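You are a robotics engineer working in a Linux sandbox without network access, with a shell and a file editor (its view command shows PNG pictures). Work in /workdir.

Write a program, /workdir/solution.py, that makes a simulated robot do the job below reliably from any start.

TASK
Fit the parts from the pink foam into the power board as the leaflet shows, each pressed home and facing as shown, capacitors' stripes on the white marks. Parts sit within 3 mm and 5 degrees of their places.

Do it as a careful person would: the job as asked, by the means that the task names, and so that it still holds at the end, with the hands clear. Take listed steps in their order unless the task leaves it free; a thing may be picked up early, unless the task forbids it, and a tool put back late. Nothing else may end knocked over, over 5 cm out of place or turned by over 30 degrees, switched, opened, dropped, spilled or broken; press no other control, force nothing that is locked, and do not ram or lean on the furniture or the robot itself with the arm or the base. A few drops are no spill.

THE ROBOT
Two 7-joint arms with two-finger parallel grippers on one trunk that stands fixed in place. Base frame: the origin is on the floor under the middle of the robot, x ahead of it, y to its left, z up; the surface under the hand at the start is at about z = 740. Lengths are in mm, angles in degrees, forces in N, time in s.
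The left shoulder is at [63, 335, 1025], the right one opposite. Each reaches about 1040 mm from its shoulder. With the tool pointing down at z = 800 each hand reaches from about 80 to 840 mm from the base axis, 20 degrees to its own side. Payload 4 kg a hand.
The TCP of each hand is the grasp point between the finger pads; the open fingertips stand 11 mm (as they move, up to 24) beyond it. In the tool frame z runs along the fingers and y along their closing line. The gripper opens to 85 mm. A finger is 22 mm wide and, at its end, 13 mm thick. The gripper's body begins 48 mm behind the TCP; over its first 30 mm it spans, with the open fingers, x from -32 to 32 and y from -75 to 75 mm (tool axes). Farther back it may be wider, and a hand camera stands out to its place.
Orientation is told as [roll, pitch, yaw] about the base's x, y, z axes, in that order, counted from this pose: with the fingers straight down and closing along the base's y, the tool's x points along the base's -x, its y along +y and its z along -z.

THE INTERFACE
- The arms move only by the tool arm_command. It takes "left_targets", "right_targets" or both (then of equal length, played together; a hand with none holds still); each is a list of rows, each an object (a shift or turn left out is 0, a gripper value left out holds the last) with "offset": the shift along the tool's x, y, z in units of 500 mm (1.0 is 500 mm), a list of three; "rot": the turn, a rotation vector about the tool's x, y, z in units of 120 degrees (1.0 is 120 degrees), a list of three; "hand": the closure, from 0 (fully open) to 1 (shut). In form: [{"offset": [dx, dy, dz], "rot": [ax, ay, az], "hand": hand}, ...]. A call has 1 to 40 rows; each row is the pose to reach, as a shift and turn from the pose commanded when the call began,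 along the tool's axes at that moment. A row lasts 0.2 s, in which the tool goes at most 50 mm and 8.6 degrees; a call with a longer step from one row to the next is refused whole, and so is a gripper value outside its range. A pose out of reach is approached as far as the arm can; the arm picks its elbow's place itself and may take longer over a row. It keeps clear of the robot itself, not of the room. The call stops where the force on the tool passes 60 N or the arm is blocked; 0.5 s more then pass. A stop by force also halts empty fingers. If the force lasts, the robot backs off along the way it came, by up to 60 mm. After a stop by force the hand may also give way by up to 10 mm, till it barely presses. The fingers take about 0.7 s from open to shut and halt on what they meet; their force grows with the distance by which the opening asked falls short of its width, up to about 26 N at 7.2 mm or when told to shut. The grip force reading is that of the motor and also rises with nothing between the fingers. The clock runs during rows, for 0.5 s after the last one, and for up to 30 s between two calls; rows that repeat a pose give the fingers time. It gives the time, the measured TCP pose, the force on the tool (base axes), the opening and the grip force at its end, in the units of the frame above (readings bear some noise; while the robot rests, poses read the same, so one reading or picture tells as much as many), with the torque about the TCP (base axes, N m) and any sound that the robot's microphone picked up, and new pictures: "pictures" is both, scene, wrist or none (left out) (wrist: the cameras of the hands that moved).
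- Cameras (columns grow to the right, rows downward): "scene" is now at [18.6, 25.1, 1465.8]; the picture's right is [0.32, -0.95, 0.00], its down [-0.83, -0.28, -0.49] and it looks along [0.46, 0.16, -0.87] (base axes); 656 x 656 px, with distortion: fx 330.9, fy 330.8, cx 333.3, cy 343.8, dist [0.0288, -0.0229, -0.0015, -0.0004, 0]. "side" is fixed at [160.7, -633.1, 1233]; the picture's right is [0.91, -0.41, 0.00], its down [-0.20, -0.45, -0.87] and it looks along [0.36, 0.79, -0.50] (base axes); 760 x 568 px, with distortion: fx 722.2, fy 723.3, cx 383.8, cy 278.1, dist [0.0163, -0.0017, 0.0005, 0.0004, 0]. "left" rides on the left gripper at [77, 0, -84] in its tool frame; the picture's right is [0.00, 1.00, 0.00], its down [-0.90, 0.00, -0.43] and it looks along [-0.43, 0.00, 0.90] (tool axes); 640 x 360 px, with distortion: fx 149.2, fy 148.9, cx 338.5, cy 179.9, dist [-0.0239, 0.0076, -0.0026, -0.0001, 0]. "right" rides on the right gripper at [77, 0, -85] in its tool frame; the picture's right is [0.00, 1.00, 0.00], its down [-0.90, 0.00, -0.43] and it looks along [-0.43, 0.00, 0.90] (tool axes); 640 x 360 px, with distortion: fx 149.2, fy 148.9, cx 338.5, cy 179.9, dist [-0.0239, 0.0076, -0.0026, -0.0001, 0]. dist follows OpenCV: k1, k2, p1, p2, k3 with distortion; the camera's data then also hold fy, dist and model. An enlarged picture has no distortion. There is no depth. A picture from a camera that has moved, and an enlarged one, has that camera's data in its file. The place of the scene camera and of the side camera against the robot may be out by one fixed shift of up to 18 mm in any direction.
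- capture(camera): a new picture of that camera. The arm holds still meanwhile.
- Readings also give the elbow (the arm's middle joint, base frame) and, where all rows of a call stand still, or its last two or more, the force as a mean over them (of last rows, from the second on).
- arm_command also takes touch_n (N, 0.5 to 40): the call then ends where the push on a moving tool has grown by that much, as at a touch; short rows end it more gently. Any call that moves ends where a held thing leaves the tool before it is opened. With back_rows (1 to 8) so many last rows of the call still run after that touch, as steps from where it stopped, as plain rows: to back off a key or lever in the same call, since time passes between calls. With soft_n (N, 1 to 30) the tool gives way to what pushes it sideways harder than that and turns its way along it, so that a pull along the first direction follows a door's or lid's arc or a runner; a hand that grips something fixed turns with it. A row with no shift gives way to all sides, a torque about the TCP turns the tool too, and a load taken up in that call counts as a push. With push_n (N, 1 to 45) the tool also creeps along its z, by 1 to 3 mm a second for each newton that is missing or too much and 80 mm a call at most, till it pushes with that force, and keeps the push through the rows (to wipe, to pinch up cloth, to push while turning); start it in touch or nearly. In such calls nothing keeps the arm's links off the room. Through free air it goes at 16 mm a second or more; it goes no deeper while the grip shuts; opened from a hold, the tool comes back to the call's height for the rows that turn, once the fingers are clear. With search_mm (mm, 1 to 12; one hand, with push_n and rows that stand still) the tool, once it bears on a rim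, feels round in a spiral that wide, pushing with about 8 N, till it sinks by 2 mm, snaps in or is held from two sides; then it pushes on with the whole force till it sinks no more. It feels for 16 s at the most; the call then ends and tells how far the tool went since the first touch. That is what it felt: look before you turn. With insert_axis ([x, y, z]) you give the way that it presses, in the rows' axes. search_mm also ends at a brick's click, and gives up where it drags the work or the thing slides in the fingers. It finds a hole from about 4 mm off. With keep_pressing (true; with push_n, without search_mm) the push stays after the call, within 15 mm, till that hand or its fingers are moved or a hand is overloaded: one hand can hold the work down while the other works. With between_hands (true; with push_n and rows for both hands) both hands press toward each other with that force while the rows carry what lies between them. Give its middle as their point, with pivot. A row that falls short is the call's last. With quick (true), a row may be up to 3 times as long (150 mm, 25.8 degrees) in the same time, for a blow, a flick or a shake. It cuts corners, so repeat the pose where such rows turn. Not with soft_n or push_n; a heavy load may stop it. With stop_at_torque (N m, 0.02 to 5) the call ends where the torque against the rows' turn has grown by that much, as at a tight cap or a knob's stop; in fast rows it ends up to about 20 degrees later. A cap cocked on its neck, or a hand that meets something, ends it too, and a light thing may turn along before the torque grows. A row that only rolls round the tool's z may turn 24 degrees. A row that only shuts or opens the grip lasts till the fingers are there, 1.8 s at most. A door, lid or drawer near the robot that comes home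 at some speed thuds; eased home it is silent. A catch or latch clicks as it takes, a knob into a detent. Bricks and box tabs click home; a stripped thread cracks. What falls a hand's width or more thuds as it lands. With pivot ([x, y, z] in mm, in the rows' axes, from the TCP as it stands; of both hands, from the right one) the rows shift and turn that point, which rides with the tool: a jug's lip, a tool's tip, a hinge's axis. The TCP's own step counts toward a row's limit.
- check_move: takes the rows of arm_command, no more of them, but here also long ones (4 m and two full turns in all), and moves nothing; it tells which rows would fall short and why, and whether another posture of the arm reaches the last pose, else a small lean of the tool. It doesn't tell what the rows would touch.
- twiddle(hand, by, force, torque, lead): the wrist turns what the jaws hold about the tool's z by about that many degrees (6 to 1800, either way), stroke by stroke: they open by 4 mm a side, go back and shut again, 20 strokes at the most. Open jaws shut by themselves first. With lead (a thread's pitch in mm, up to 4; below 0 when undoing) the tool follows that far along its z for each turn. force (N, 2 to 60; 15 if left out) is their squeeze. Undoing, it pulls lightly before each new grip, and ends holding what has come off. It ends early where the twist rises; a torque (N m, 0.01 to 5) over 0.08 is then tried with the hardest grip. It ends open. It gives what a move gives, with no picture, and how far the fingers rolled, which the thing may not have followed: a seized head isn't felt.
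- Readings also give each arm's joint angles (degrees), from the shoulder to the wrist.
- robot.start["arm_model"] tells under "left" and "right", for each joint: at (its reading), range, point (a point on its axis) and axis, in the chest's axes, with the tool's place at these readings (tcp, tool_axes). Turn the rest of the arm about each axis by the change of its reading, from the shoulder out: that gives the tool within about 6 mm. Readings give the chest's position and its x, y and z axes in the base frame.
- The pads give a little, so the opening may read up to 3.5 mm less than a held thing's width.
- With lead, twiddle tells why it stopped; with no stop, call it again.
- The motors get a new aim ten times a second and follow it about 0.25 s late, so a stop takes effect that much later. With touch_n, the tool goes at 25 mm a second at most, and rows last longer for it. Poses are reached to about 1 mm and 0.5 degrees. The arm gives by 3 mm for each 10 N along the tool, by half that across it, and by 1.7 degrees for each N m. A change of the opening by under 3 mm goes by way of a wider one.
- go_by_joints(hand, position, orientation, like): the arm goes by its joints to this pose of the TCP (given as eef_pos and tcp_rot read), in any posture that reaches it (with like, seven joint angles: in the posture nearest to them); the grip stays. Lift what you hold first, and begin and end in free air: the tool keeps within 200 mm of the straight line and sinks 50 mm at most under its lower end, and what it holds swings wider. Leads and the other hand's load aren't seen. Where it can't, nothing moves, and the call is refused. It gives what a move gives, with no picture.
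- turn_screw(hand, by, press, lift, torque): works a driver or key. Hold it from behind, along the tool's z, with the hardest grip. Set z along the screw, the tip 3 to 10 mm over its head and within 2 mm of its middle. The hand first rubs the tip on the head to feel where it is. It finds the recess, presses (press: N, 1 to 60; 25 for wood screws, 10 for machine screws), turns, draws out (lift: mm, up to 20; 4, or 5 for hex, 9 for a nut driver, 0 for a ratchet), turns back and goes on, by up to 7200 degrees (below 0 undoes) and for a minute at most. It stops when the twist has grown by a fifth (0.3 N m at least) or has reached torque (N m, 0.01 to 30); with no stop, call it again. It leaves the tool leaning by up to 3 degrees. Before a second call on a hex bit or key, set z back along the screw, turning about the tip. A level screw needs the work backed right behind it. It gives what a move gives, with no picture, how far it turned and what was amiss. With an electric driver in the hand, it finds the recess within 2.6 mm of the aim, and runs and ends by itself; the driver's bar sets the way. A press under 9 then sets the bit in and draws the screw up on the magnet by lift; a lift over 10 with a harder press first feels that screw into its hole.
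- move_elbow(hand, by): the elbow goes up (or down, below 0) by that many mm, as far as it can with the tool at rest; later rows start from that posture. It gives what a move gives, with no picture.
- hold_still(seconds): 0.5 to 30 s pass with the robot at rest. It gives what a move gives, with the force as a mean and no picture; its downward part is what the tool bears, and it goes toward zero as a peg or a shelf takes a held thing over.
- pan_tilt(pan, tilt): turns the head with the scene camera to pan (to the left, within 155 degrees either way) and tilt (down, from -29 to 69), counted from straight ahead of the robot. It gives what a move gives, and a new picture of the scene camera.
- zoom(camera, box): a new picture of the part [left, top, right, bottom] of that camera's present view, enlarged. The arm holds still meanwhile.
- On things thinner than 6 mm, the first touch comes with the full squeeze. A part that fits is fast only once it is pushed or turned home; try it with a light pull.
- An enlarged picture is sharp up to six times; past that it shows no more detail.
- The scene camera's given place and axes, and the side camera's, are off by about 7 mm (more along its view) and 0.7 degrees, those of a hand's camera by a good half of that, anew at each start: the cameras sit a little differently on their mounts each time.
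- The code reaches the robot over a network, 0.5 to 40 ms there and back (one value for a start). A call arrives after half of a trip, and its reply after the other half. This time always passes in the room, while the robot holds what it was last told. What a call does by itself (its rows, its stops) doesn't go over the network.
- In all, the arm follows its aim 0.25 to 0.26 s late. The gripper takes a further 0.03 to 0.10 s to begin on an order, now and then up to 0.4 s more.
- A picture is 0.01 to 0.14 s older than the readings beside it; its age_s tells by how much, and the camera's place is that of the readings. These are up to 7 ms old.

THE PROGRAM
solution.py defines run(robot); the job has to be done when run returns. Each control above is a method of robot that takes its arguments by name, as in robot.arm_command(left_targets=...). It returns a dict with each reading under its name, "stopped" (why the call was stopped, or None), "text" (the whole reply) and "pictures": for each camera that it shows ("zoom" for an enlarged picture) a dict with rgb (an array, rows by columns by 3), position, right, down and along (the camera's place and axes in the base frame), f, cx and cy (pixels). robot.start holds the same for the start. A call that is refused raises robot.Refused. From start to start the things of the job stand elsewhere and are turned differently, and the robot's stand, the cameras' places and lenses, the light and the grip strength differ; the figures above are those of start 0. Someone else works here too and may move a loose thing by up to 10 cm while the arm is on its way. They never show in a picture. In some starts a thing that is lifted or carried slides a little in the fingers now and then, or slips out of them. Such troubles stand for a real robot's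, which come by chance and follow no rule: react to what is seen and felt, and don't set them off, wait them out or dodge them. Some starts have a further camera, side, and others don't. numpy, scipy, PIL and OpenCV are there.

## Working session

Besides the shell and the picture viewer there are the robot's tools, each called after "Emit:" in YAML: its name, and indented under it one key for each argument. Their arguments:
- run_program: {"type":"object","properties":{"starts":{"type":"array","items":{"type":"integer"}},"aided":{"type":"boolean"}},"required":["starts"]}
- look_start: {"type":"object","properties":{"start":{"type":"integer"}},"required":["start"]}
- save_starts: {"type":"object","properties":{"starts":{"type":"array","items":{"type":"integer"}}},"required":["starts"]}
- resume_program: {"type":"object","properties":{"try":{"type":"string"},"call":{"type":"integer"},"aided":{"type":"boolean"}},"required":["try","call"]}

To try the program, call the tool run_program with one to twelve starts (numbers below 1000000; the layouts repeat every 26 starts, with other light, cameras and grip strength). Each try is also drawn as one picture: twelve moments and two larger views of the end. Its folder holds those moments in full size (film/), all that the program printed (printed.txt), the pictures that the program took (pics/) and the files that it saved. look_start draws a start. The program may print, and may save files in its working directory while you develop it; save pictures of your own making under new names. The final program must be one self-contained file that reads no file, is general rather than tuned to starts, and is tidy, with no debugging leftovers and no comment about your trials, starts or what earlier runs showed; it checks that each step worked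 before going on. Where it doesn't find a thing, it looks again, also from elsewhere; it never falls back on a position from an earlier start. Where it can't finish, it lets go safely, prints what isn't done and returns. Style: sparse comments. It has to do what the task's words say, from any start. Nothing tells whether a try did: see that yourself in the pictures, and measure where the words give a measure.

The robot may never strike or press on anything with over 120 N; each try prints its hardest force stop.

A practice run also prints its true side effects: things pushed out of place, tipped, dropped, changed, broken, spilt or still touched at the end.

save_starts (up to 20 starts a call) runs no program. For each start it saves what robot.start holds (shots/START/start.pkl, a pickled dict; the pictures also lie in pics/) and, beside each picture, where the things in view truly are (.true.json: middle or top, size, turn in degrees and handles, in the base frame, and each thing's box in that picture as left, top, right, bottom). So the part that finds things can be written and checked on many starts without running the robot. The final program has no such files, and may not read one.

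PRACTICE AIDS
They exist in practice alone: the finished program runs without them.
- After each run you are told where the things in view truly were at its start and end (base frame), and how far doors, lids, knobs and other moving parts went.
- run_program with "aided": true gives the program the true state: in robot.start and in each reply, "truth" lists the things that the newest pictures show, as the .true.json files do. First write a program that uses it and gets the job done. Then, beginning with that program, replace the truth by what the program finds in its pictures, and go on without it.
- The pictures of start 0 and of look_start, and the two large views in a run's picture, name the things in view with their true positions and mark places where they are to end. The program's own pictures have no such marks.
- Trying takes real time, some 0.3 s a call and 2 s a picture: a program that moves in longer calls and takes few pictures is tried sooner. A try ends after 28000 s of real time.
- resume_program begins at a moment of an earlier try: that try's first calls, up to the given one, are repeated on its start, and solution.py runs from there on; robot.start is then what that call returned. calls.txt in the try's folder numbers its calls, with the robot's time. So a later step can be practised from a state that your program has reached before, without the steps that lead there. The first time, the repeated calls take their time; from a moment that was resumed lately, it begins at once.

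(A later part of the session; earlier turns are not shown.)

View /workdir/runs/052_start438/film.png

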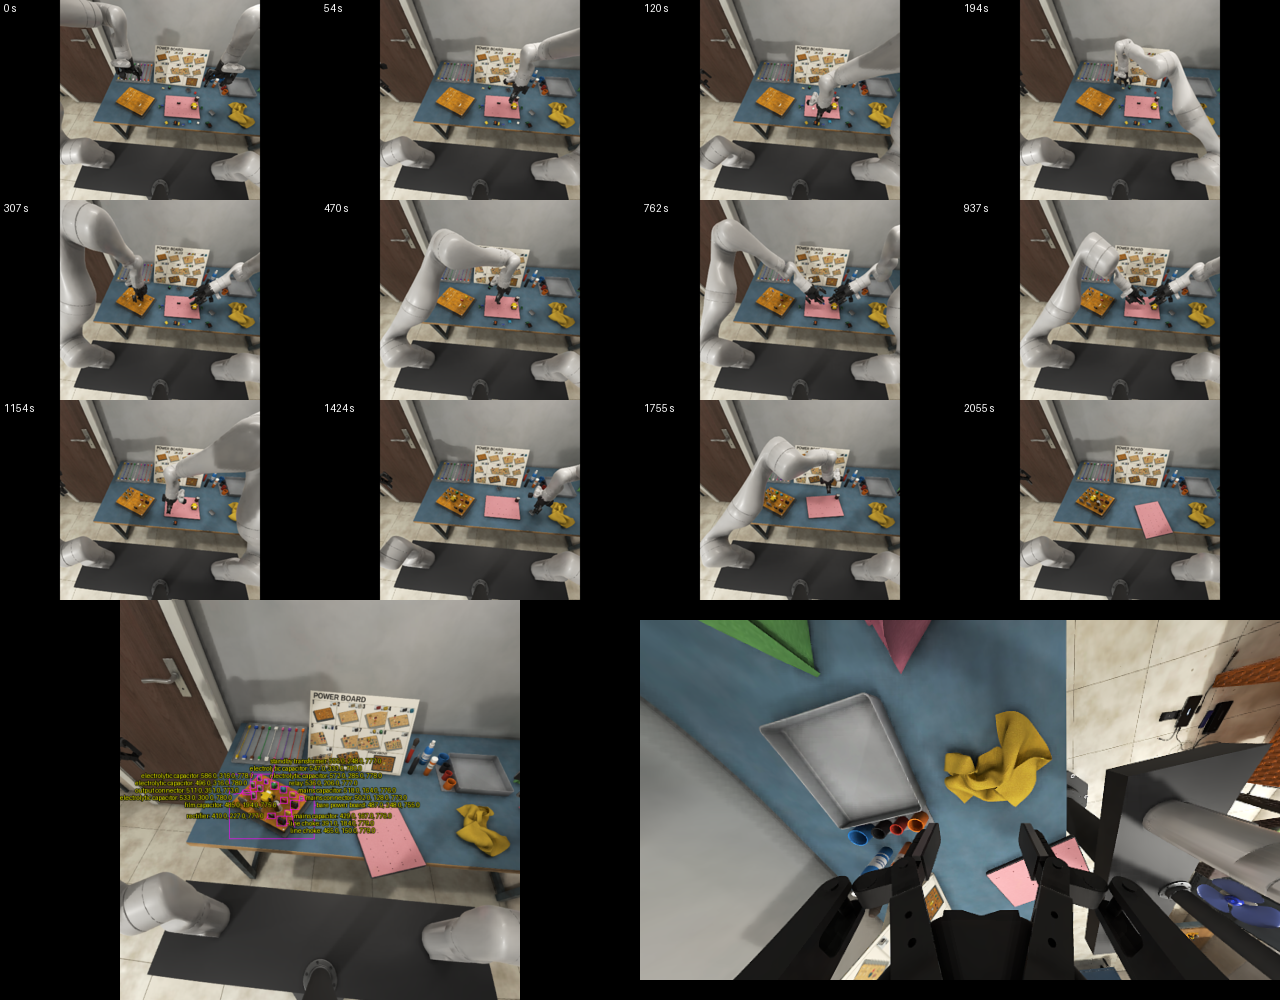

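```bash
cd /workdir && awk '$2>1690' runs/052_start438/calls.txt | awk '{printf "%s:%s:%s ", $1,$2,substr($4,1,4)}' | fold -w 250; echo; ls runs/052_start438/pics | grep png | tail -60 | tr '\n' ' '; sed -n 1871,2330p solution.py
```

```text
1254:1691.8:move 1255:1695.3:arm_ 1256:1695.4:zoom 1257:1696.9:arm_ 1258:1697.0:zoom 1259:1698.5:arm_ 1260:1698.5:zoom 1261:1705.6:arm_ 1262:1708.1:arm_ 1263:1708.2:zoom 1264:1708.9:arm_ 1265:1709.7:arm_ 1266:1711.6:arm_ 1267:1712.4:arm_ 1268:1713.1:
arm_ 1269:1714.8:arm_ 1270:1715.5:arm_ 1271:1716.9:arm_ 1272:1722.3:arm_ 1273:1723.8:arm_ 1274:1725.6:arm_ 1275:1726.7:arm_ 1276:1729.2:hold 1277:1730.0:arm_ 1278:1732.5:hold 1279:1733.3:arm_ 1280:1735.8:hold 1281:1736.5:arm_ 1282:1739.1:hold 1283:17
40.0:arm_ 1284:1742.6:hold 1285:1744.3:arm_ 1286:1745.7:arm_ 1287:1746.5:arm_ 1288:1747.2:arm_ 1289:1749.5:arm_ 1290:1752.1:arm_ 1291:1754.5:arm_ 1292:1754.5:zoom 1293:1756.1:arm_ 1294:1756.1:zoom 1295:1757.5:arm_ 1296:1757.5:zoom 1297:1764.6:arm_ 12
98:1766.0:move 1299:1768.5:arm_ 1300:1768.6:zoom 1301:1769.4:arm_ 1302:1770.3:arm_ 1303:1771.0:arm_ 1304:1773.0:arm_ 1305:1773.7:arm_ 1306:1775.4:arm_ 1307:1776.1:arm_ 1308:1777.5:arm_ 1309:1782.2:arm_ 1310:1783.1:arm_ 1311:1784.7:arm_ 1312:1785.9:ar
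m_ 1313:1788.4:hold 1314:1789.2:arm_ 1315:1791.7:hold 1316:1792.5:arm_ 1317:1795.0:hold 1318:1795.7:arm_ 1319:1798.3:hold 1320:1799.2:arm_ 1321:1803.8:arm_ 1322:1804.5:arm_ 1323:1808.6:arm_ 1324:1809.5:arm_ 1325:1810.5:arm_ 1326:1813.3:arm_ 1327:1814
.7:move 1328:1818.9:arm_ 1329:1818.9:zoom 1330:1820.5:arm_ 1331:1820.5:zoom 1332:1821.9:arm_ 1333:1821.9:zoom 1334:1827.0:arm_ 1335:1827.0:zoom 1336:1828.7:arm_ 1337:1828.8:zoom 1338:1830.1:arm_ 1339:1830.2:zoom 1340:1836.2:arm_ 1341:1836.2:zoom 1342
:1837.0:arm_ 1343:1837.8:arm_ 1344:1839.7:arm_ 1345:1840.5:arm_ 1346:1841.2:arm_ 1347:1843.0:arm_ 1348:1843.7:arm_ 1349:1844.7:arm_ 1350:1849.9:arm_ 1351:1850.7:arm_ 1352:1852.3:arm_ 1353:1853.4:arm_ 1354:1855.9:hold 1355:1856.7:arm_ 1356:1859.2:hold
 1357:1860.0:arm_ 1358:1862.5:hold 1359:1863.2:arm_ 1360:1865.8:hold 1361:1866.5:arm_ 1362:1869.1:hold 1363:1869.8:arm_ 1364:1872.3:hold 1365:1874.1:arm_ 1366:1875.1:arm_ 1367:1877.4:arm_ 1368:1878.8:arm_ 1369:1881.1:arm_ 1370:1885.4:arm_ 1371:1890.7
:arm_ 1372:1895.4:arm_ 1373:1897.4:arm_ 1374:1897.4:zoom 1375:1897.5:zoom 1376:1897.5:zoom 1377:1897.5:zoom 1378:1899.2:arm_ 1379:1899.3:zoom 1380:1899.3:zoom 1381:1899.4:zoom 1382:1899.4:zoom 1383:1901.5:arm_ 1384:1901.5:zoom 1385:1901.6:zoom 1386:1
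901.6:zoom 1387:1901.7:zoom 1388:1903.3:arm_ 1389:1903.4:zoom 1390:1903.4:zoom 1391:1903.5:zoom 1392:1903.5:zoom 1393:1906.8:arm_ 1394:1909.9:move 1395:1913.9:arm_ 1396:1913.9:zoom 1397:1913.9:zoom 1398:1914.0:zoom 1399:1914.0:zoom 1400:1915.9:arm_ 1
401:1915.9:zoom 1402:1916.0:zoom 1403:1916.0:zoom 1404:1916.0:zoom 1405:1918.3:arm_ 1406:1918.4:zoom 1407:1918.4:zoom 1408:1918.5:zoom 1409:1918.5:zoom 1410:1924.9:arm_ 1411:1925.0:zoom 1412:1926.6:arm_ 1413:1926.6:zoom 1414:1928.2:arm_ 1415:1928.2:z
oom 1416:1934.8:arm_ 1417:1936.4:arm_ 1418:1936.4:zoom 1419:1937.3:arm_ 1420:1938.1:arm_ 1421:1938.8:arm_ 1422:1940.8:arm_ 1423:1942.4:arm_ 1424:1943.2:arm_ 1425:1944.6:arm_ 1426:1947.8:arm_ 1427:1948.5:arm_ 1428:1950.1:arm_ 1429:1951.3:arm_ 1430:195
2.5:arm_ 1431:1955.0:hold 1432:1956.2:arm_ 1433:1958.7:hold 1434:1961.2:hold 1435:1963.8:hold 1436:1966.3:hold 1437:1968.8:hold 1438:1970.0:arm_ 1439:1972.5:hold 1440:1973.7:arm_ 1441:1976.2:hold 1442:1977.3:arm_ 1443:1979.9:hold 1444:1980.6:arm_ 144
5:1983.1:hold 1446:1984.7:arm_ 1447:1987.2:hold 1448:1988.7:arm_ 1449:1991.2:hold 1450:1992.0:arm_ 1451:1994.5:hold 1452:1995.2:arm_ 1453:1997.8:hold 1454:1998.7:arm_ 1455:2001.7:arm_ 1456:2002.7:arm_ 1457:2004.6:arm_ 1458:2009.5:arm_ 1459:2011.8:arm
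_ 1460:2011.9:zoom 1461:2011.9:zoom 1462:2013.4:arm_ 1463:2017.5:arm_ 1464:2017.5:zoom 1465:2018.5:arm_ 1466:2019.3:arm_ 1467:2020.6:arm_ 1468:2021.5:arm_ 1469:2022.3:arm_ 1470:2023.0:arm_ 1471:2025.9:arm_ 1472:2026.8:arm_ 1473:2027.5:arm_ 1474:2028.
3:arm_ 1475:2029.0:arm_ 1476:2030.8:arm_ 1477:2031.8:arm_ 1478:2032.5:arm_ 1479:2032.5:zoom 1480:2036.2:arm_ 1481:2037.8:move 1482:2040.6:arm_ 1483:2040.7:zoom 1484:2043.0:arm_ 1485:2043.1:zoom 1486:2047.3:arm_ 1487:2047.4:zoom 1488:2049.2:arm_ 1489:
2050.2:arm_ 1490:2052.7:arm_ 1491:2054.9:move 
641_zoom.png 644_zoom.png 664_zoom.png 666_zoom.png 668_zoom.png 671_zoom.png 686_zoom.png 687_zoom.png 698_zoom.png 699_zoom.png 702_zoom.png 717_zoom.png 720_zoom.png 722_zoom.png 724_zoom.png 729_zoom.png 742_zoom.png 743_zoom.png 756_zoom.png 757_zoom.png 761_zoom.png 776_zoom.png 779_zoom.png 781_zoom.png 783_zoom.png 787_zoom.png 808_zoom.png 810_zoom.png 812_zoom.png 815_zoom.png 829_zoom.png 830_zoom.png 842_zoom.png 843_zoom.png 846_zoom.png 861_zoom.png 865_zoom.png 867_zoom.png 869_zoom.png 872_zoom.png 888_zoom.png 889_zoom.png 900_zoom.png 901_zoom.png 904_zoom.png 922_zoom.png 924_zoom.png 926_zoom.png 929_zoom.png 941_zoom.png 942_zoom.png 949_zoom.png 950_zoom.png 953_zoom.png 971_zoom.png 973_zoom.png 975_zoom.png 978_zoom.png 990_zoom.png 991_zoom.png     # Handling

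    def pick(self, grasp):
        arm, part, bench = grasp.arm, grasp.part, self.bench
        self.park(self.other(arm))
        self.travel(arm, grasp.hover, grasp.opening)
        sights = bench.sights(part.kind, [self.look(arm, part.middle)], part.middle, without=part)
        goal, doubt = grasp.pose, (0.7, 0.7, 0.7, 2, 2, 2)
        part.failed.append(goal)
        if not sights or refine(part.kind, sights, part.pose, doubt, bands=(1.4, 0.8))[1] < 0.3 * part.score:
            raise Trouble(f'the {part.kind.name} has moved')
        depth = fingertip(grasp.width) - grasp.hold(part.kind.skin)[:, 2].min()
        self.line(arm, goal.along(-(depth + 5) * Z))
        self.trim(arm, goal.along(-(depth + 5) * Z), 0.7)
        short = self.creep(arm, goal)
        if short > 2.5:
            raise Trouble(f'a finger met something beside the {part.kind.name}')
        if short:
            self.line(arm, arm.aim.along(-0.7 * Z))
        else:
            self.trim(arm, goal, 0.7)
        hold = arm.pose.inv() @ part.pose
        # Fingers that miss must not run on and wedge themselves against the ground.
        for opening in (grasp.width - 8, 0) if grasp.width > 14 else (0,):
            self.grip(arm, opening)
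            if abs(arm.width - grasp.width + 0.5) > 2.5:
                self.grip(arm, grasp.opening)
                raise Trouble(f'the fingers did not close on the {part.kind.name} as planned')
        self.loosen(arm, part)
        bench.loose.remove(part)
        arm.load, arm.hold = part, seated(part.kind, hold, arm.width)
        self.line(arm, Pose(arm.aim.p * [1, 1, 0] + (goal.p[2] + HOVER - 10) * Z, arm.aim.R))

    def pull(self, arm, part):
        """How much more than a part's weight a hand bears."""
        return -self.note(self.robot.hold_still(seconds=2))[arm.side + '_mean force'][2] - part.kind.weight

    def stubborn(self, part):
        """Whether a part still stands in the foam where it was pulled at before."""
        return self.bench.plugged(part) and count_near(self.tugged, part.kind, part.middle, 30) > 0

    def loosen(self, arm, part):
        """Lifts a gripped part a little. If it clings, the other hand holds the foam while it is drawn out."""
        start, way, helper = arm.aim, part.pose.R[:, 2], self.other(arm)
        if not self.bench.plugged(part):
            self.line(arm, start.moved(6 * Z), step=3)
            if self.pull(arm, part) < SLACK:
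                return
            self.line(arm, start, step=3)
            way = Z
        way_back, strength = self.hold_foam(helper, part.middle)
        if self.stubborn(part):
            self.pry(arm, part)
        self.tugged.append((part.kind, part.middle))
        if not self.draw_out(arm, part, way, strength):
            self.grip(arm, arm.width + 6)
            raise Trouble(f'the {part.kind.name} sticks fast')
        if way_back:
            self.line(helper, way_back[0])
            self.play(helper, way_back)

    def draw_out(self, arm, part, way, strength):
        """Pulls steadily till a part is free. Gives up where the fingers slide on it."""
        start, slides, rise = arm.pose.p, 0, np.inf
        for _ in range(120):
            pull = self.pull(arm, part)
            before, rise = rise, (arm.pose.p - start) @ way
            slides += pull > SLACK and (rise > PIN + 1 or rise > before + 1.2 and pull < strength / 2)
            if slides > 2 or arm.width < 3:
                break
            if pull < SLACK and rise > PIN + 2:
                return True
            self.play(arm, [arm.aim.moved(way * (3 if pull < SLACK else np.clip(0.4 * (strength - pull), -1, 2.5)))])
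        return False

    def pry(self, arm, part):
        """Tips a gripped part over a bottom edge, step by step as it follows. That draws pins that no pull can."""
        start, width, relief = arm.aim, arm.width, self.bench.relief(part)
        points = hand_points(width)

        def tipped(lean):
            edge = part.pose.p + np.sign(lean) * width / 2 * start.R[:, 1]
            return start.turned(turn(start.R[:, 0], lean), edge).moved(-4 * Z)

        def room(pose):
            gaps = self.bench.headroom(pose(points), relief) + 15, hand_gap(pose(points), self.other(arm).aim, 0)
            return min(gaps) if arm.route([pose])[0] else 0

        most = max(25, -25, key=lambda lean: room(tipped(lean)))
        for lean in np.linspace(0, most, 6)[1:] if room(tipped(most)) > 8 else ():
            self.line(arm, tipped(lean), step=2, touch_n=25)
            for _ in range(5):
                self.note(self.robot.hold_still(seconds=2))
                if arm.width < width + 1:
                    break
            if arm.force > 30 or arm.width < width - 2:
                break
        self.line(arm, arm.aim.moved((arm.pose.p - arm.aim.p)[2] * Z), step=2, touch_n=40)

    def hold_foam(self, arm, spot):
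        """Presses the foam down with shut fingers. Gives the hand's way back, and how hard one may pull at a spot."""
        bench, picker, options = self.bench, self.other(arm), []
        half, points, relief = bench.foam_size / 2, hand_points(0), cv2.dilate(bench.relief(), disc(3))

        def lever(place):
            near, far = (half + np.outer((-1, 1), bench.foam.inv()(point)[:2]) for point in (spot, place))
            return (near / far).max()

        def free(goal):
            return bench.headroom(goal(points), relief) > -0.5 and \
                min(hand_gap(goal(points) + rise * Z, picker.aim, picker.width) for rise in (-14, 0, HOVER)) > 15

        places = bench.foam([(*(half - 16) * (u, v), 0) for u in np.linspace(-1, 1, 13) for v in np.linspace(-1, 1, 9)])
        for (side, tilt), yaw in itertools.product(((0, 40), (45, 35), (-45, 35), (0, 15)), (0, 90, -90)):
            R = turn(Z, 90 * arm.sign + side) @ turn(Y, tilt) @ upright(spot, yaw).R
            touch = Pose(R=R).along(-fingertip(0) * Z)
            touch = touch.moved(-touch(points)[:, 2].min() * Z)
            options += [(lever(place) + abs(side) / 100 + abs(yaw) / 300, touch.moved(place))
                        for place in places if lever(place) < 6]
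        self.grip(arm, 0)
        goal = self.first_reached(arm, options, free)
        if goal is None:
            return None, 1
        way_back = self.travel(arm, goal.moved(HOVER * Z))
        self.line(arm, goal.moved(8 * Z))
        self.creep(arm, goal.moved(-6 * Z))
        self.line(arm, arm.aim.moved(-7 * Z), step=3, touch_n=35)
        return way_back, min(1 + 0.8 * arm.force / lever(goal(fingertip(0) * Z)), 8)

    def put_down(self, arm):
        """Lays the load on a free spot."""
        bench, part, hold = self.bench, arm.load, arm.hold
        self.park(self.other(arm))
        down, points, relief, options = resting(part.kind, hold), self.outline(arm), bench.relief(), []
        level = np.degrees(np.arctan2(down[0], down[2]))
        spots, pitches = bench.free_spots(arm.chain.shoulder), np.linspace(0, np.clip(level, -45, 45), 5)
        for (cost, spot), pitch, yaw in itertools.product(spots, pitches, range(-180, 180, 30)):
            R = turn(Z, yaw) @ levelled(arm.aim).R @ turn(Y, -pitch)
            goal = Pose(spot - R @ hold(part.kind.middle), R)
            goal = goal.moved(-bench.headroom(goal(points), relief) * Z)
            drop = goal(hold(part.kind.skin))[:, 2].min() - spot[2]
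            options.append((cost / 4 + drop + abs(pitch - level) / 4 + abs(yaw) / 90, goal))
        goal = self.first_reached(arm, options)
        if goal is None:
            raise Trouble(f'there is no place to put the {part.kind.name} down')
        self.travel(arm, goal.moved(HOVER * Z))
        self.line(arm, goal.moved(8 * Z))
        self.creep(arm, goal.moved(-4 * Z), 3)
        self.line(arm, arm.aim.moved(0.6 * Z))
        part.pose, part.failed, arm.load = arm.pose @ hold, [], None
        bench.loose.append(part)
        self.line(arm, arm.aim, arm.width + 4)
        self.grip(arm, arm.width + 10)
        self.line(arm, arm.aim.along(-HOVER * Z))

    def drag(self, part):
        """Draws a part that no grasp can take into the open."""
        options = [(cost + 10 * sum(gap < 8 and twist < 20 for gap, twist in map(start.gap, part.failed)), start)
                   for cost, start in drags(self.bench, part)]
        for arm in sorted(self.arms, key=lambda arm: arm.strain(part.middle)):
            self.park(self.other(arm))
            start = self.first_reached(arm, options)
            if start:
                break
        else:
            raise Trouble(f'the {part.kind.name} can be neither gripped nor drawn')
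        part.failed.append(start)
        self.travel(arm, start.moved(HOVER * Z), 0)
        self.line(arm, start.moved(8 * Z))
        self.trim(arm, start.moved(8 * Z), 0.7)
        self.creep(arm, start.moved(-3 * Z), 2.5)
        self.line(arm, arm.aim.along(STROKE * Y), step=3, push_n=3)
        part.pose = part.pose.moved(0.7 * STROKE * start.R[:, 1])
        self.line(arm, arm.aim.moved(HOVER * Z))

    def measure(self, arm, trust):
        """Fits the pose of the load in the hand, from both hands' cameras, with some trust in what is known of it."""
        kind, pose = arm.load.kind, arm.pose @ arm.hold
        centre = pose(kind.middle)
        sights = [Sight(self.look(eye, centre, 5), kind, centre) for eye in self.arms]
        axes = np.c_[np.cross(arm.pose.R[:, 1], pose.R[:, 2]), arm.pose.R[:, 1], pose.R[:, 2]]
        spread, options = np.array([2.5, 0.5, 2.5, 1, 6, 1]), dict(trust=trust, axes=axes, least_shown=0.4)
        spread[3::2] = (2, 10) if kind.rolls else (1, 1)
        fit = settle(kind, sights, pose, False, spread=spread, **options)
        if fit[1] < 0.2:
            fit = max(fit, settle(kind, sights, pose, True, spread=2 * spread, **options), key=lambda fit: fit[1])
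        if fit[1] < 0.1:
            raise Trouble(f'the {kind.name} was not recognised in the hand')
        arm.hold = arm.pose.inv() @ fit[0]

    def meeting(self, giver, index):
        """Poses of both hands for a hand-over, and the side of the taker's camera."""
        taker, kind, hold = self.other(giver), giver.load.kind, giver.hold
        apart = angle(hold.R[:, 2], -Z)
        for (lean, centre), share in itertools.product(self.stations(), (0.5, 0.35, 0.65)):
            R = lean @ turn(X, taker.sign * share * apart) @ upright(centre, taker.sign * 90).R
            give = Pose(centre - R @ hold(kind.middle), R)
            for side in (1, -1):
                take, width = taking(kind, give @ hold, give.R[:, 1], side)
                rise = self.clearance(centre, [give(self.outline(giver)), take(hand_points(width + 10))]) * Z
                ready = take.moved(rise).along(-HOVER * Z)
                rows, q = self.path(taker, ready, points=hand_points(60), beside=give.moved(rise))
                if rows and taker.chain.room(q) > 12 and self.can_stand(giver, give.moved(rise)) and \
                        self.seat_poses(taker, index, take.inv() @ give @ hold, width + 6, ready, q):
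                    return give.moved(rise), ready, side
        raise Trouble(f'there is no way to hand the {kind.name} over')

    def can_stand(self, arm, pose, beside=None):
        rows, q = self.path(arm, pose, points=self.outline(arm, 0 if arm.load else 60), beside=beside)
        return bool(rows) and arm.chain.room(q) > 12

    def hand_over(self, giver, index):
        taker, part = self.other(giver), giver.load
        give, ready, side = self.meeting(giver, index)
        self.travel(giver, give)
        self.travel(taker, ready, 60)
        self.measure(giver, 0.03)
        pose = giver.pose @ giver.hold
        take, width = taking(part.kind, pose, giver.pose.R[:, 1], side)
        pads = pose.inv()(giver.pose([(x, 0, fingertip(giver.width)) for x in (-PAD, PAD)]))
        free = part.kind.height - pads[:, 2].max()
        if free < 5 or angle(pose.R[:, 2], -giver.pose.R[:, 2]) < 70:
            raise Trouble(f'the {part.kind.name} sits badly in the hand')
        take = take.along(min(free - part.kind.lip + 0.3, 0) * Z)
        near = take.along(-(part.kind.lip + 3) * Z)
        self.line(taker, near, width + 10)
        self.trim(taker, near, 0.7)
        if self.creep(taker, take) > 2:
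            raise Trouble(f'the taking hand met something beside the {part.kind.name}')
        self.trim(taker, take, 0.5)
        self.grip(taker, 0)
        if abs(taker.width - width + 0.5) > 2.5:
            self.grip(taker, width + 10)
            raise Trouble(f'the taking hand did not close on the {part.kind.name} as planned')
        taker.load, taker.hold, giver.load = part, seated(part.kind, taker.pose.inv() @ pose, taker.width), None
        self.grip(giver, giver.width + 14)
        self.line(giver, giver.aim.along(-HOVER * Z))
        self.grip(giver, 60)

    def present(self, arm):
        """Shows a hand's load to the other hand's camera."""
        other, kind, hold = self.other(arm), arm.load.kind, arm.hold
        self.park(other)
        for (lean, centre), yaw in itertools.product(self.stations(), (180, 0)):
            R = lean @ turn(X, -45 * arm.sign) @ upright(centre, yaw).R
            show = Pose(centre - R @ hold(kind.middle), R)
            R = lean @ turn(X, 45 * arm.sign) @ upright(centre, 90 * arm.sign).R
            watch = Pose(centre, R).along((8, 0, -45 - kind.radius))
            rise = self.clearance(centre, [show(self.outline(arm)), watch(hand_points(60))]) * Z
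            if self.can_stand(arm, show.moved(rise)) and self.can_stand(other, watch.moved(rise), show.moved(rise)):
                self.travel(arm, show.moved(rise))
                return self.travel(other, watch.moved(rise), 60)
        raise Trouble(f'there is no way to show the {kind.name} to the other hand')

    def check_holes(self, index, view):
        """Shifts the board to where its empty holes are seen. Tells whether they were."""
        bench, spot = self.bench, self.bench.slot(index).p
        holes = bench.board(bench.empty_holes())
        dots = view.on_level(find_dots(view, spot, printed_board), spot[2])
        shift, count = best_shift(holes[np.linalg.norm(holes - spot, axis=1) < 60, :2], dots[:, :2], 3, 0.8)
        if count >= 2:
            bench.set_board(bench.board.moved((*shift, 0)))
        return count >= 2

    def insert(self, arm, index):
        """Sets the load's pins in their holes and pushes. Tells whether the part went in."""
        bench, kind = self.bench, arm.load.kind
        self.line(arm, arm.aim.along(-25 * Z))
        if arm is self.right:
            self.park(self.left)
        goals = self.seat_poses(arm, index, arm.hold, arm.width + 6)
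        if not goals:
            self.park(arm)
            goals = self.seat_poses(arm, index, arm.hold, arm.width + 6)
        if not goals:
            raise Trouble(f'there is no way to seat the {kind.name}')
        seat = bench.board.inv() @ goals[0]
        hover, aside = goals[0].moved(HOVER * Z), 25 + kind.radius / 2
        stands = (hover.moved(levelled(hover).R @ shift)
                  for shift in ((-aside, 0, -5), (0, aside, -5), (0, -aside, -5), (0, 0, -60)))
        self.travel(arm, next((stand for stand in stands if self.path(arm, stand)[0]), hover))
        if not self.check_holes(index, self.look(arm, bench.slot(index).p, 3)) and index not in self.doubted:
            self.doubted.add(index)
            raise Lost(f'the holes for the {kind.name} are not where they were seen')
        goal = bench.board @ seat
        self.travel(arm, goal.moved(HOVER * Z))
        self.line(arm, goal.moved((PIN + 12) * Z))
        if self.creep(arm, goal.moved((PIN + 2.5) * Z)) < 1.5:
            self.trim(arm, goal.moved((PIN + 2.5) * Z), 0.3)
            reply = self.play(arm, [arm.aim] * 3, push_n=15, search_mm=3, insert_axis=(-arm.aim.R[2]).tolist())
            miss = arm.pose.p - goal.p
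            if np.linalg.norm(miss[:2]) < 3.5 and miss[2] < (4 if 'snap' in reply['text'] else 1.5):
                return True
        self.line(arm, arm.aim.moved(HOVER * Z), step=10)
        return False

    def press(self, arm, index):
        """Lets go of the part, presses it home and checks how it stands."""
        bench, part = self.bench, arm.load
        kind, slot, arm.load = part.kind, bench.slot(index), None
        part.pose, bench.fitted[index] = slot, part
        self.grip(arm, arm.width + 6)
        self.line(arm, arm.aim.along(-22 * Z))
        top = Pose(slot((0, 0, kind.height + fingertip(0))), levelled(arm.aim).R)
        self.line(arm, top.moved(9 * Z), 0)
        self.grip(arm, 0)
        self.creep(arm, top.moved(-9 * Z), 12)
        proud = arm.pose.p[2] - top.p[2]
        self.line(arm, top.moved(HOVER * Z), 60)
        if not -4.5 < proud < 1.8 or kind.faces and self.faces_wrong(arm, part):
            bench.loose.append(bench.fitted.pop(index))
            raise Trouble(f'the {kind.name} does not sit as it should')

    def faces_wrong(self, arm, part):
        """Whether two looks agree that a fitted part is turned the wrong way round."""
        views = []
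        for shift in (0, -50):
            self.line(arm, arm.aim.along(shift * X))
            views.append(self.look(arm, part.middle, 5))
            sights = self.bench.sights(part.kind, views, part.middle, without=part)
            pose, _, margin = settle(part.kind, sights, part.pose, False, 0.02, (1, 1, 1, 1, 1, 3), part.pose.R)
            if differ(part.kind, pose, part.pose) < 90 or margin < 0.01:
                return False
        part.pose = pose
        return True

    # The order of the work

    def choose(self, index):
        """The part to handle next for a slot: one that is in the way there, else one that belongs there."""
        bench, kind = self.bench, SLOTS[index][0]
        room = bench.slot(index)(kind.skin[::5])
        parts = [part for part in bench.loose if part.hull.distance(room).min() < 14] or \
            [part for part in bench.loose if part.kind is kind]
        if not parts:
            bench.phantoms = [phantom for phantom in bench.phantoms if phantom[0] is not kind]
            raise Lost(f'no {kind.name} was found')
        return min(parts, key=lambda part: 0.3 * len(part.failed) - part.score)

    def fetch(self, index):
        """One try at bringing a part, held by its top, before both cameras. Gives the arm that holds it, if any."""
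        for part in [part for part in self.bench.loose if not part.score]:
            self.inspect(part, min(self.arms, key=lambda arm: arm.strain(part.middle)))
        part, takers = self.choose(index), self.takers(index)
        if not takers:
            raise Lost('the board is out of reach')
        if len(part.failed) > 4:
            self.forget(part, 'could not be taken')
        taker = min(takers, key=takers.get)
        self.inspect(part, taker if part.pose.R[2, 2] > 0.8 else self.other(taker))
        grasp = self.plan(part, index if part.kind is SLOTS[index][0] else None) or self.make_room(part)
        if grasp is None:
            return self.drag(part)
        self.pick(grasp)
        if grasp.role == 'move':
            return self.put_down(grasp.arm)
        if grasp.role == 'give':
            self.hand_over(grasp.arm, index)
            return self.other(grasp.arm)
        self.present(grasp.arm)
        return grasp.arm

    def make_room(self, part):
        """A grasp that takes a neighbour of the part away, or None."""
        gap = lambda other: part.hull.distance(other.pose(other.kind.skin[::5])).min()
        for other in sorted((other for other in self.bench.loose if other is not part and gap(other) < 16), key=gap):
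            if len(other.failed) < 2 and self.plan(other):
                self.inspect(other, self.right)
                return self.plan(other)
        return None

    def fit(self, index):
        arm = self.fetch(index)
        for trust in (0.06, 0.01, 0) if arm else ():
            self.measure(arm, trust)
            if self.insert(arm, index):
                self.press(arm, index)
                self.troubles = 0
                return
            self.present(arm)
        if arm:
            raise Trouble(f'the {SLOTS[index][0].name} did not go into its holes')

    def let_go(self):
        """Backs the hands off, and lays down what they hold."""
        skyline, together = self.bench.skyline(), np.linalg.norm(self.left.aim.p - self.right.aim.p) < 130
        for arm in sorted(self.arms, key=lambda arm: arm.load is not None):
            if not arm.load:
                self.grip(arm, max(arm.opening, arm.width + 6))
            if together or self.bench.headroom(arm.aim(self.outline(arm)), skyline) < 0:
                self.line(arm, arm.aim.along(-HOVER * Z), touch_n=25)
        for arm in self.arms:
            if arm.load:
                self.put_down(arm)

    def finish_step(self, indices):
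        """Fits the parts of one step of the leaflet, and clears up after each trouble."""
        troubled = lost = False
        for _ in range(20 + 5 * len(indices)):
            left = [index for index in indices if index not in self.bench.fitted]
            if not left:
                return
            try:
                if troubled:
                    self.let_go()
                if lost:
                    self.search_again()
                troubled = lost = False
                self.fit(left[self.troubles // 4 % len(left)])
            except self.mishaps as trouble:
                print('trying again:', trouble)
                self.troubles, troubled = self.troubles + 1, True
                lost = lost or isinstance(trouble, Lost) or self.troubles % 3 == 0
        raise Trouble('a step of the leaflet could not be finished')

    def seen_in_place(self, part, views):
        sights = self.bench.sights(part.kind, views, part.middle, without=part)
        return not sights or refine(part.kind, sights, part.pose, np.ones(6), bands=(1.4, 0.8))[1] > -0.03

    def review(self):
        """Looks over the board, and strikes what is not in its place off the list of fitted parts."""
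        bench, views = self.bench, self.circle(self.left, self.bench.board.p, CALIBRATION[::2])
        bench.fitted = {index: part for index, part in bench.fitted.items() if self.seen_in_place(part, views)}

    def work(self):
        for attempt in range(4):
            try:
                self.prepare(attempt == 0)
                break
            except self.mishaps as trouble:
                print('looking again:', trouble)
        else:
            raise Trouble('the things of the job were not found')
        for _ in range(2):
            for indices in ORDER:
                self.finish_step(indices)
            self.review()
            if len(self.bench.fitted) == len(SLOTS):
                break

    def stand_back(self):
        for action in (self.let_go, lambda: self.park(self.left), lambda: self.park(self.right)):
            try:
                action()
            except self.mishaps as trouble:
                print('while standing back:', trouble)


def run(robot):
    job = Job(robot)
    try:
        job.work()
    except job.mishaps as trouble:
        print('stopped:', trouble)
    finally:
        job.stand_back()
    missing = [kind.name for index, (kind, _) in enumerate(SLOTS) if index not in job.bench.fitted]
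    print('not fitted: ' + ', '.join(missing) if missing else 'all parts are fitted')
```

```bash
cd /workdir; cat dev/sheet.py; python3 dev/sheet.py runs/052_start438 1255 1465 40 || python3 dev/sheet.py 052_start438 1255 1465 40; cat dev/replay.py | head -60; ls runs/052_start438/pics | tail -4; cat runs/052_start438/pics/1329_zoom.json 2>/dev/null | head -30
```

```text
"""Contact sheet: sheet.py run first last [max]"""
import sys,glob,os,json,cv2,numpy as np
d='/workdir/runs/'+sys.argv[1]; a,b=map(int,sys.argv[2:4]); most=int(sys.argv[4]) if len(sys.argv)>4 else 48
fs=[(int(os.path.basename(f).split('_')[0]),f) for f in glob.glob(d+'/pics/*_zoom.png')]
fs=sorted(x for x in fs if a<=x[0]<=b)
fs=[fs[k] for k in np.unique(np.linspace(0,len(fs)-1,most).astype(int))]
out=[]
for n,f in fs:
    t=cv2.resize(cv2.imread(f),(256,144),interpolation=cv2.INTER_AREA); p=json.load(open(f[:-3]+'json'))['position']
    cv2.putText(t,'%d  %d %d %d'%(n,*p),(3,14),0,.45,(255,255,255),1); out.append(t)
while len(out)%8: out.append(out[0]*0)
cv2.imwrite('/workdir/pics/t.png',np.vstack([np.hstack(out[k:k+8]) for k in range(0,len(out),8)]))
print(len(fs))
40
"""Rebuilds lenses and views from the pictures of a bare run."""
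import sys,glob,json,os; import load; load.load(globals())
np.set_printoptions(precision=1,suppress=True,linewidth=200)
MOUNT=Pose((77,0,-84.5),Rotation.from_matrix(np.array([[0,1,0],[-0.9,0,-0.43],[-0.43,0,0.9]]).T).as_matrix())
class Run:
    def __init__(s,name):
        s.d='/workdir/runs/'+name
        ns=sorted(int(os.path.basename(f).split('_')[0]) for f in glob.glob(s.d+'/pics/*_zoom.json'))
        s.groups=[]; s.J={n:json.load(open(s.d+'/pics/%03d_zoom.json'%n)) for n in ns}
        for n in ns:
            if s.groups and n==s.groups[-1][-1]+1 and np.allclose(s.J[n]['position'],s.J[n-1]['position'],atol=3): s.groups[-1].append(n)
            else: s.groups.append([n])
        s.lens={'L':Lens(),'R':Lens()}
    def pic(s,n): return dict(s.J[n],rgb=cv2.imread(s.d+'/pics/%03d_zoom.png'%n)[...,::-1].copy())
    def view(s,g,side,width=85):
        p=stitch([s.pic(n) for n in g]) if len(g)>1 else s.pic(g[0])
        v=View(p,s.lens[side]); hand=v.told@MOUNT.inv(); v.covers=[c.placed(hand) for c in hand_solids(width)]; v.n=g[0]
        return v
    def surveys(s):
        out=[]; last=-9
        for k,g in enumerate(s.groups):
            if len(g)==4:
                if k-last>1 or len(out[-1])==7: out.append([])
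                out[-1].append(g); last=k
        return out
    def survey(s,k):
        return [s.view(g,'R' if i<4 else 'L') for i,g in enumerate(s.surveys()[k])]
    def prepare(s):
        b=s.bench=Bench(); views=s.survey(0); k=len(views)
        b.foam,b.foam_size=find_face(views,pinkish,753); b.set_board(find_face(views,orange,770)[0])
        singles=s.groups[k:k+12]; close={'L':[s.view(g,'L') for g in singles[:6]],'R':[s.view(g,'R') for g in singles[6:]]}
        for side,face,ground in(('L',b.board,printed_board),('R',b.foam,pinkish)):
            face.p[2]=calibrate(close[side]+[v for v in views if v.lens is s.lens[side]],face.p,ground)
        b.table=(b.foam.p[2]-FOAM_RISE+b.board.p[2]-BOARD_RISE)/2; b.place_board(close['L'],180)
        return b
990_zoom.json
990_zoom.png
991_zoom.json
991_zoom.pngTraceback (most recent call last):
  File "/workdir/dev/sheet.py", line 6, in <module>
    fs=[fs[k] for k in np.unique(np.linspace(0,len(fs)-1,most).astype(int))]
        ~~^^^
IndexError: list index out of range
```

View /workdir/pics/t.png

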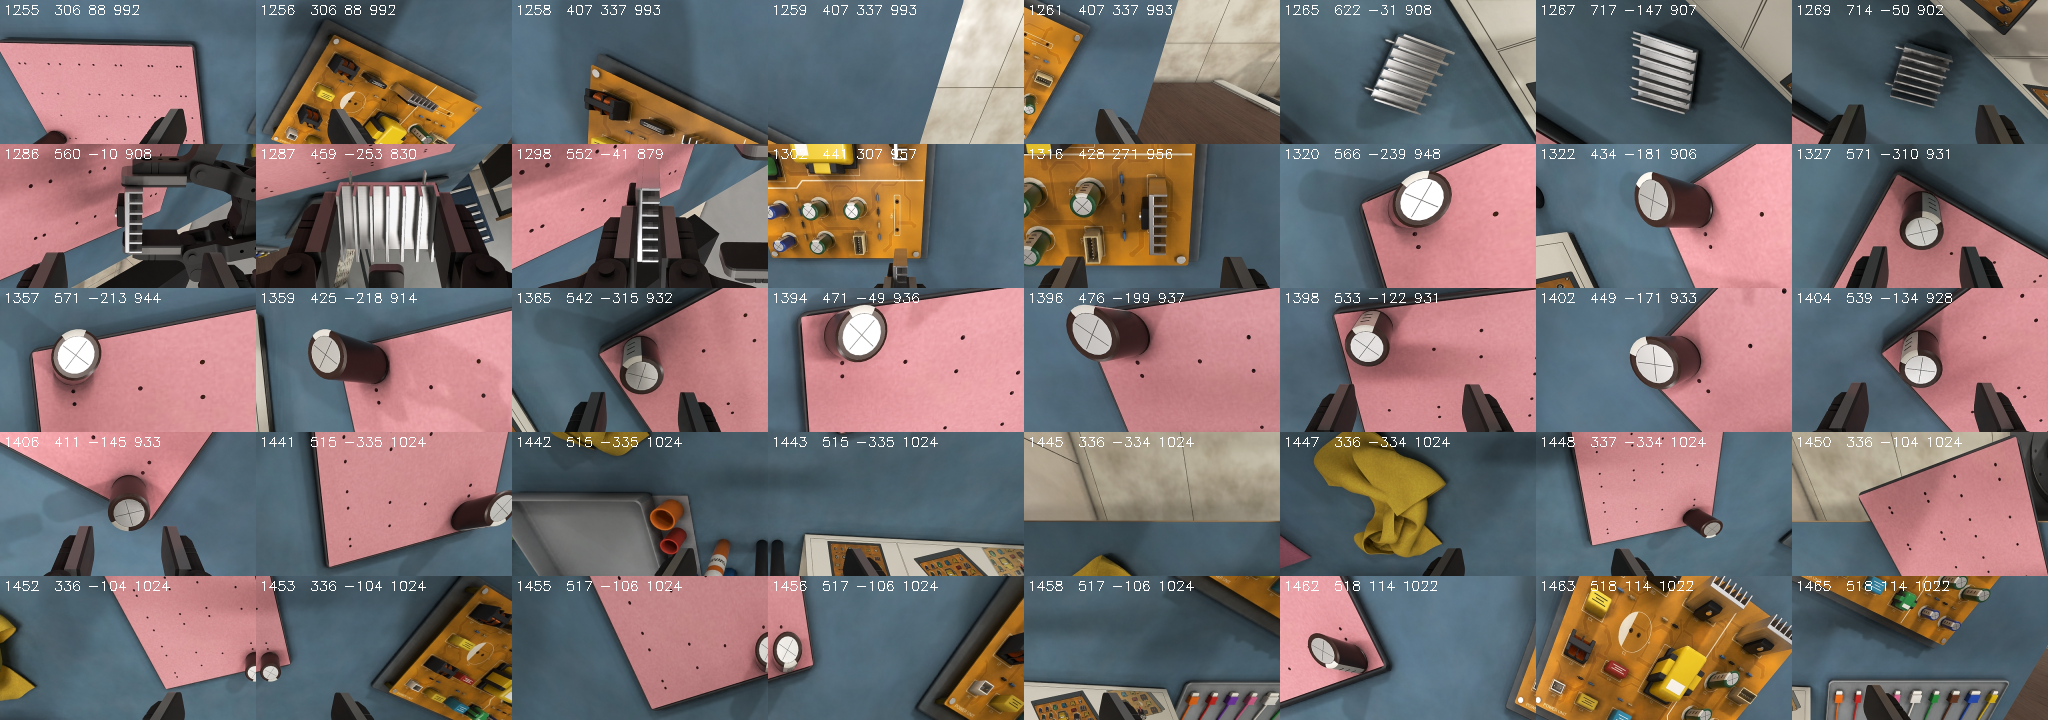

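```bash
cd /workdir; sed -n 18,40p solution.py; grep -n "SLACK =\|SLACK,\|^PIN\|^HOVER" solution.py; grep -n "weight" solution.py | head -20; grep -l -i "pull" runs/*/printed.txt | tail -12; grep -n "def plugged" -A8 solution.py; grep -n "def play" -A75 solution.py | head -150
```

```text
cv2.setNumThreads(1)

X, Y, Z = np.eye(3)
TOOL_DOWN = np.diag([-1.0, 1.0, -1.0])


class Trouble(Exception):
    """A step did not work."""


class Lost(Trouble):
    """A thing is not where it was thought to be."""


def unit(v):
    v = np.asarray(v, float)
    return v / np.maximum(np.linalg.norm(v, axis=-1, keepdims=True), 1e-9)


def turn(axis, degrees):
    x, y, z = axis
    k = np.array([[0, -z, y], [z, 0, -x], [-y, x, 0]])
297:PIN = 6.0
1644:SLACK = 0.45
181:        weight = np.outer(rows, columns).astype(np.float32)[..., None]
183:        total = total + cv2.warpAffine(np.dstack([picture['rgb'] * weight, weight]), shift, tuple(size.tolist()))
421:        self.weight = 1.6e-5 * np.prod(self.high - self.low)
581:    """Probes of a part seen from the eye (in its frame): place, channel and signed weight. Also how rich the view is.
599:    weights = np.array([layer - share * blur(layer, wide) for layer, share in zip(layers, [1] + [0.9] * 9)])
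600:    weights[0] *= 0.5 * np.abs(weights[1:]).sum() / np.abs(weights[0]).sum() if right is None else 1.5 * wide
603:    total = np.abs(weights).sum()
608:        weights *= cv2.dilate(hidden, np.ones((2 * int(wide / 2) + 3,) * 2)) == 0
609:    sums = np.cumsum(np.abs(weights), dtype=float)
611:    channel, v, u = np.unravel_index(np.minimum(picks, len(sums) - 1), weights.shape)
613:    weight = np.sign(weights[channel, v, u]) * sums[-1] / total / count
618:    probes = [part.astype(np.float32) for part in (np.c_[points, np.ones(count)].T, channel, weight)]
666:    def score(self, frames, points, channel, weight):
670:        return (cv2.remap(self.stack, q[:, 0] / q[:, 2], v, cv2.INTER_LINEAR) * weight).sum(-1)
749:        shown = max(sum(np.abs(weight).sum() for _, _, weight in probes), least_shown * len(sights))
1905:        """How much more than a part's weight a hand bears."""
1906:        return -self.note(self.robot.hold_still(seconds=2))[arm.side + '_mean force'][2] - part.kind.weight
runs/021_start21/printed.txt
1011:    def plugged(self, part):
1012-        """Whether a part's pins may stick in the foam or in its rim."""
1013-        tips = (self.foam.inv() @ part.pose)([(*pin, -PIN) for pin in part.kind.pins])
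1014-        return part.pose.R[2, 2] > 0.7 and (np.abs(tips + 5.5 * Z) < (*self.foam_size / 2 + 7, 4.2)).all(1).any()
1015-
1016-    def dropped(self, part, pose):
1017-        """Takes a part to lie right under where it was lost. A score of 0 asks for a look."""
1018-        part.pose, part.score, part.failed = pose.moved(-self.headroom(pose(part.kind.skin), self.floor) * Z), 0, []
1019-        self.loose.append(part)
1327:    def play(self, arm, rows, opening=None, **options):
1328-        """Plays row poses. Gives the reply of the last call."""
1329-        if opening is not None:
1330-            arm.opening = min(opening, 85)
1331-        grip = {} if opening is None else {'hand': float(1 - arm.opening / 85)}
1332-        while True:
1333-            steps = list(itertools.takewhile(lambda step: step.gap(Pose())[1] < 165,
1334-                                             (arm.aim.inv() @ pose for pose in rows[:40])))
1335-            targets = [dict(grip, offset=(step.p / 500).tolist(), rot=(rotvec(step.R) / 120).tolist())
1336-                       for step in steps]
1337-            reply = self.note(self.robot.arm_command(**{arm.side + '_targets': targets}, **options))
1338-            goal, rows = rows[len(steps) - 1], rows[len(steps):]
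1339-            distance, twist = arm.pose.gap(goal)
1340-            hindered = arm.force > 15 or 'out of reach' in reply['text']
1341-            astray = bool(reply['stopped']) or distance > (5 if hindered else 20) or twist > 5
1342-            arm.aim = arm.pose if astray or 'push_n' in options else arm.reckon(goal)
1343-            for holder in self.arms:
1344-                holder.aim = holder.pose if reply['stopped'] else holder.aim
1345-                if holder.load and (holder.width < 3 or f'{holder.side} hand): the held thing left' in reply['text']):
1346-                    self.bench.dropped(holder.load, holder.pose @ holder.hold)
1347-                    holder.load = None
1348-                    raise Trouble('a part slipped out of the fingers')
1349-            if astray and not options:
1350-                raise Trouble(f"the {arm.side} arm was held up: {reply['stopped']}")
1351-            if astray or not rows:
1352-                return reply
1353-
1354-    def line(self, arm, goal, opening=None, step=45, **options):
1355-        """Moves straight to the goal in rows of at most step mm."""
1356-        start, w = arm.aim, rotvec(goal.R @ arm.aim.R.T)
1357-        n = int(np.ceil(max(start.gap(goal)[0] / step, np.linalg.norm(w) / 8, 1)))
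1358-        rows = [Pose(start.p + (goal.p - start.p) * t, from_rotvec(w * t) @ start.R) for t in np.arange(1, n + 1) / n]
1359-        return self.play(arm, rows, opening, **options)
1360-
1361-    def creep(self, arm, goal, touch=5):
1362-        """Goes slowly to the goal or to a touch. Gives how far short of the goal a touch came, or 0."""
1363-        way = unit(goal.p - arm.aim.p)
1364-        return (goal.p - arm.pose.p) @ way if self.line(arm, goal, step=3, touch_n=touch)['stopped'] else 0
1365-
1366-    def trim(self, arm, goal, tolerance=0.4):
1367-        """Takes out what the friction of the joints leaves over."""
1368-        for _ in range(3):
1369-            error = goal.p - arm.pose.p
1370-            if np.linalg.norm(error) < tolerance or arm.force > 5:
1371-                break
1372-            self.play(arm, [arm.aim.moved(0.8 * error)])
1373-        if np.linalg.norm(goal.p - arm.pose.p) > 3.5:
1374-            raise Trouble(f'the {arm.side} hand did not get to its place')
1375-
1376-    def grip(self, arm, opening):
1377-        self.play(arm, [arm.aim], opening)
1378-
1379-    def outline(self, arm, opening=None):
1380-        """Points on a hand and its load, in the tool's frame."""
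1381-        points = hand_points(max(arm.width, opening or 0))
1382-        return np.vstack([points, arm.hold(arm.load.kind.skin[::15])]) if arm.load else points
1383-
1384-    def path(self, arm, goal, start=None, q=None, points=None, beside=None):
1385-        """Rows to the goal that pass low over everything and clear of a hand beside, and the last joints."""
1386-        if not arm.reaches(goal):
1387-            return None, None
1388-        start, q = start or arm.aim, arm.q if q is None else q
1389-        points, skyline = self.outline(arm) if points is None else points, self.bench.skyline()
1390-
1391-        def leg(a, b, joints):
1392-            rows, end = arm.route([b], a, joints)
1393-            if rows is None:
1394-                return None, None
1395-            swept = np.array([pose(np.vstack([np.zeros(3), points])) for pose in [a] + rows])
1396-            swept = np.vstack([swept[:-1] * (1 - t) + swept[1:] * t for t in (0, 1 / 3, 2 / 3)])
1397-            lack = (skyline[self.bench.grid.cells(swept)] - swept[..., 2]).max(1)
1398-            if lack.max() <= 0:
1399-                return rows, end
1400-            level = (swept[:, 0, 2] + lack)[lack > 0].max()
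1401-            return arm.route([lifted(a, level), lifted(b, level), b], a, joints)
1402-
```

```bash
cd /workdir && for f in $(grep -l -i "pull" runs/*/printed.txt | tail -14); do echo "== $f"; grep -i "pull" $f | head -24 | cut -c1-130; done | head -170; ls dev src; cat dev/build.py
```

```text
== runs/021_start21/printed.txt
    pull(job,L,R,6,4,(X,3)); probe(job,L,R,part,'')
  File "/workdir/dev/x1.py", line 28, in pull
dev:
__pycache__
ba.py
base.py
build.py
cans.py
cans2.py
cans3.py
cans4.py
data.py
data2.py
drift.py
e1.py
e2.py
e3.py
e4.py
ed.py
ends.py
ends2.py
exp_survey.py
f
fake.py
fits.py
fk
harness.py
kin0.py
lg
load.py
off.py
old_d_arm.py
osv.py
pulls.py
py
r42
replay.py
sheet.py
spot.py
spy.py
story.py
stub.py
sv
t1.py
t10.py
t11.py
t12.py
t2.py
t20.py
t21.py
t22.py
t23.py
t24.py
t3.py
t30.py
t31.py
t32.py
t33.py
t34.py
t35.py
t36.py
t37.py
t38.py
t39.py
t4.py
t40.py
t41.py
t42.py
t43.py
t44.py
t45.py
t46.py
t5.py
t50.py
t51.py
t52.py
t53.py
t54.py
t55.py
t56.py
t57.py
t6.py
t60.py
t61.py
t62.py
t63.py
t7.py
t70.py
t71.py
t72.py
t73.py
t74.py
t75.py
t76.py
t77.py
t8.py
t9.py
t_cal.py
wedge.py
x1.py

src:
a_geom.py
b_view.py
b_z_models.py
c_fit.py
c_world.py
d_arm.py
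e_grasp.py
f_job.py
import glob,sys
text=''.join(open(p).read() for p in sorted(glob.glob('/workdir/src/*.py')))
open(sys.argv[1] if sys.argv[1:] else '/workdir/solution.py','w').write(text)
print(text.count('\n'),'lines; long:',sum(len(l)>125 for l in text.split('\n')))
```

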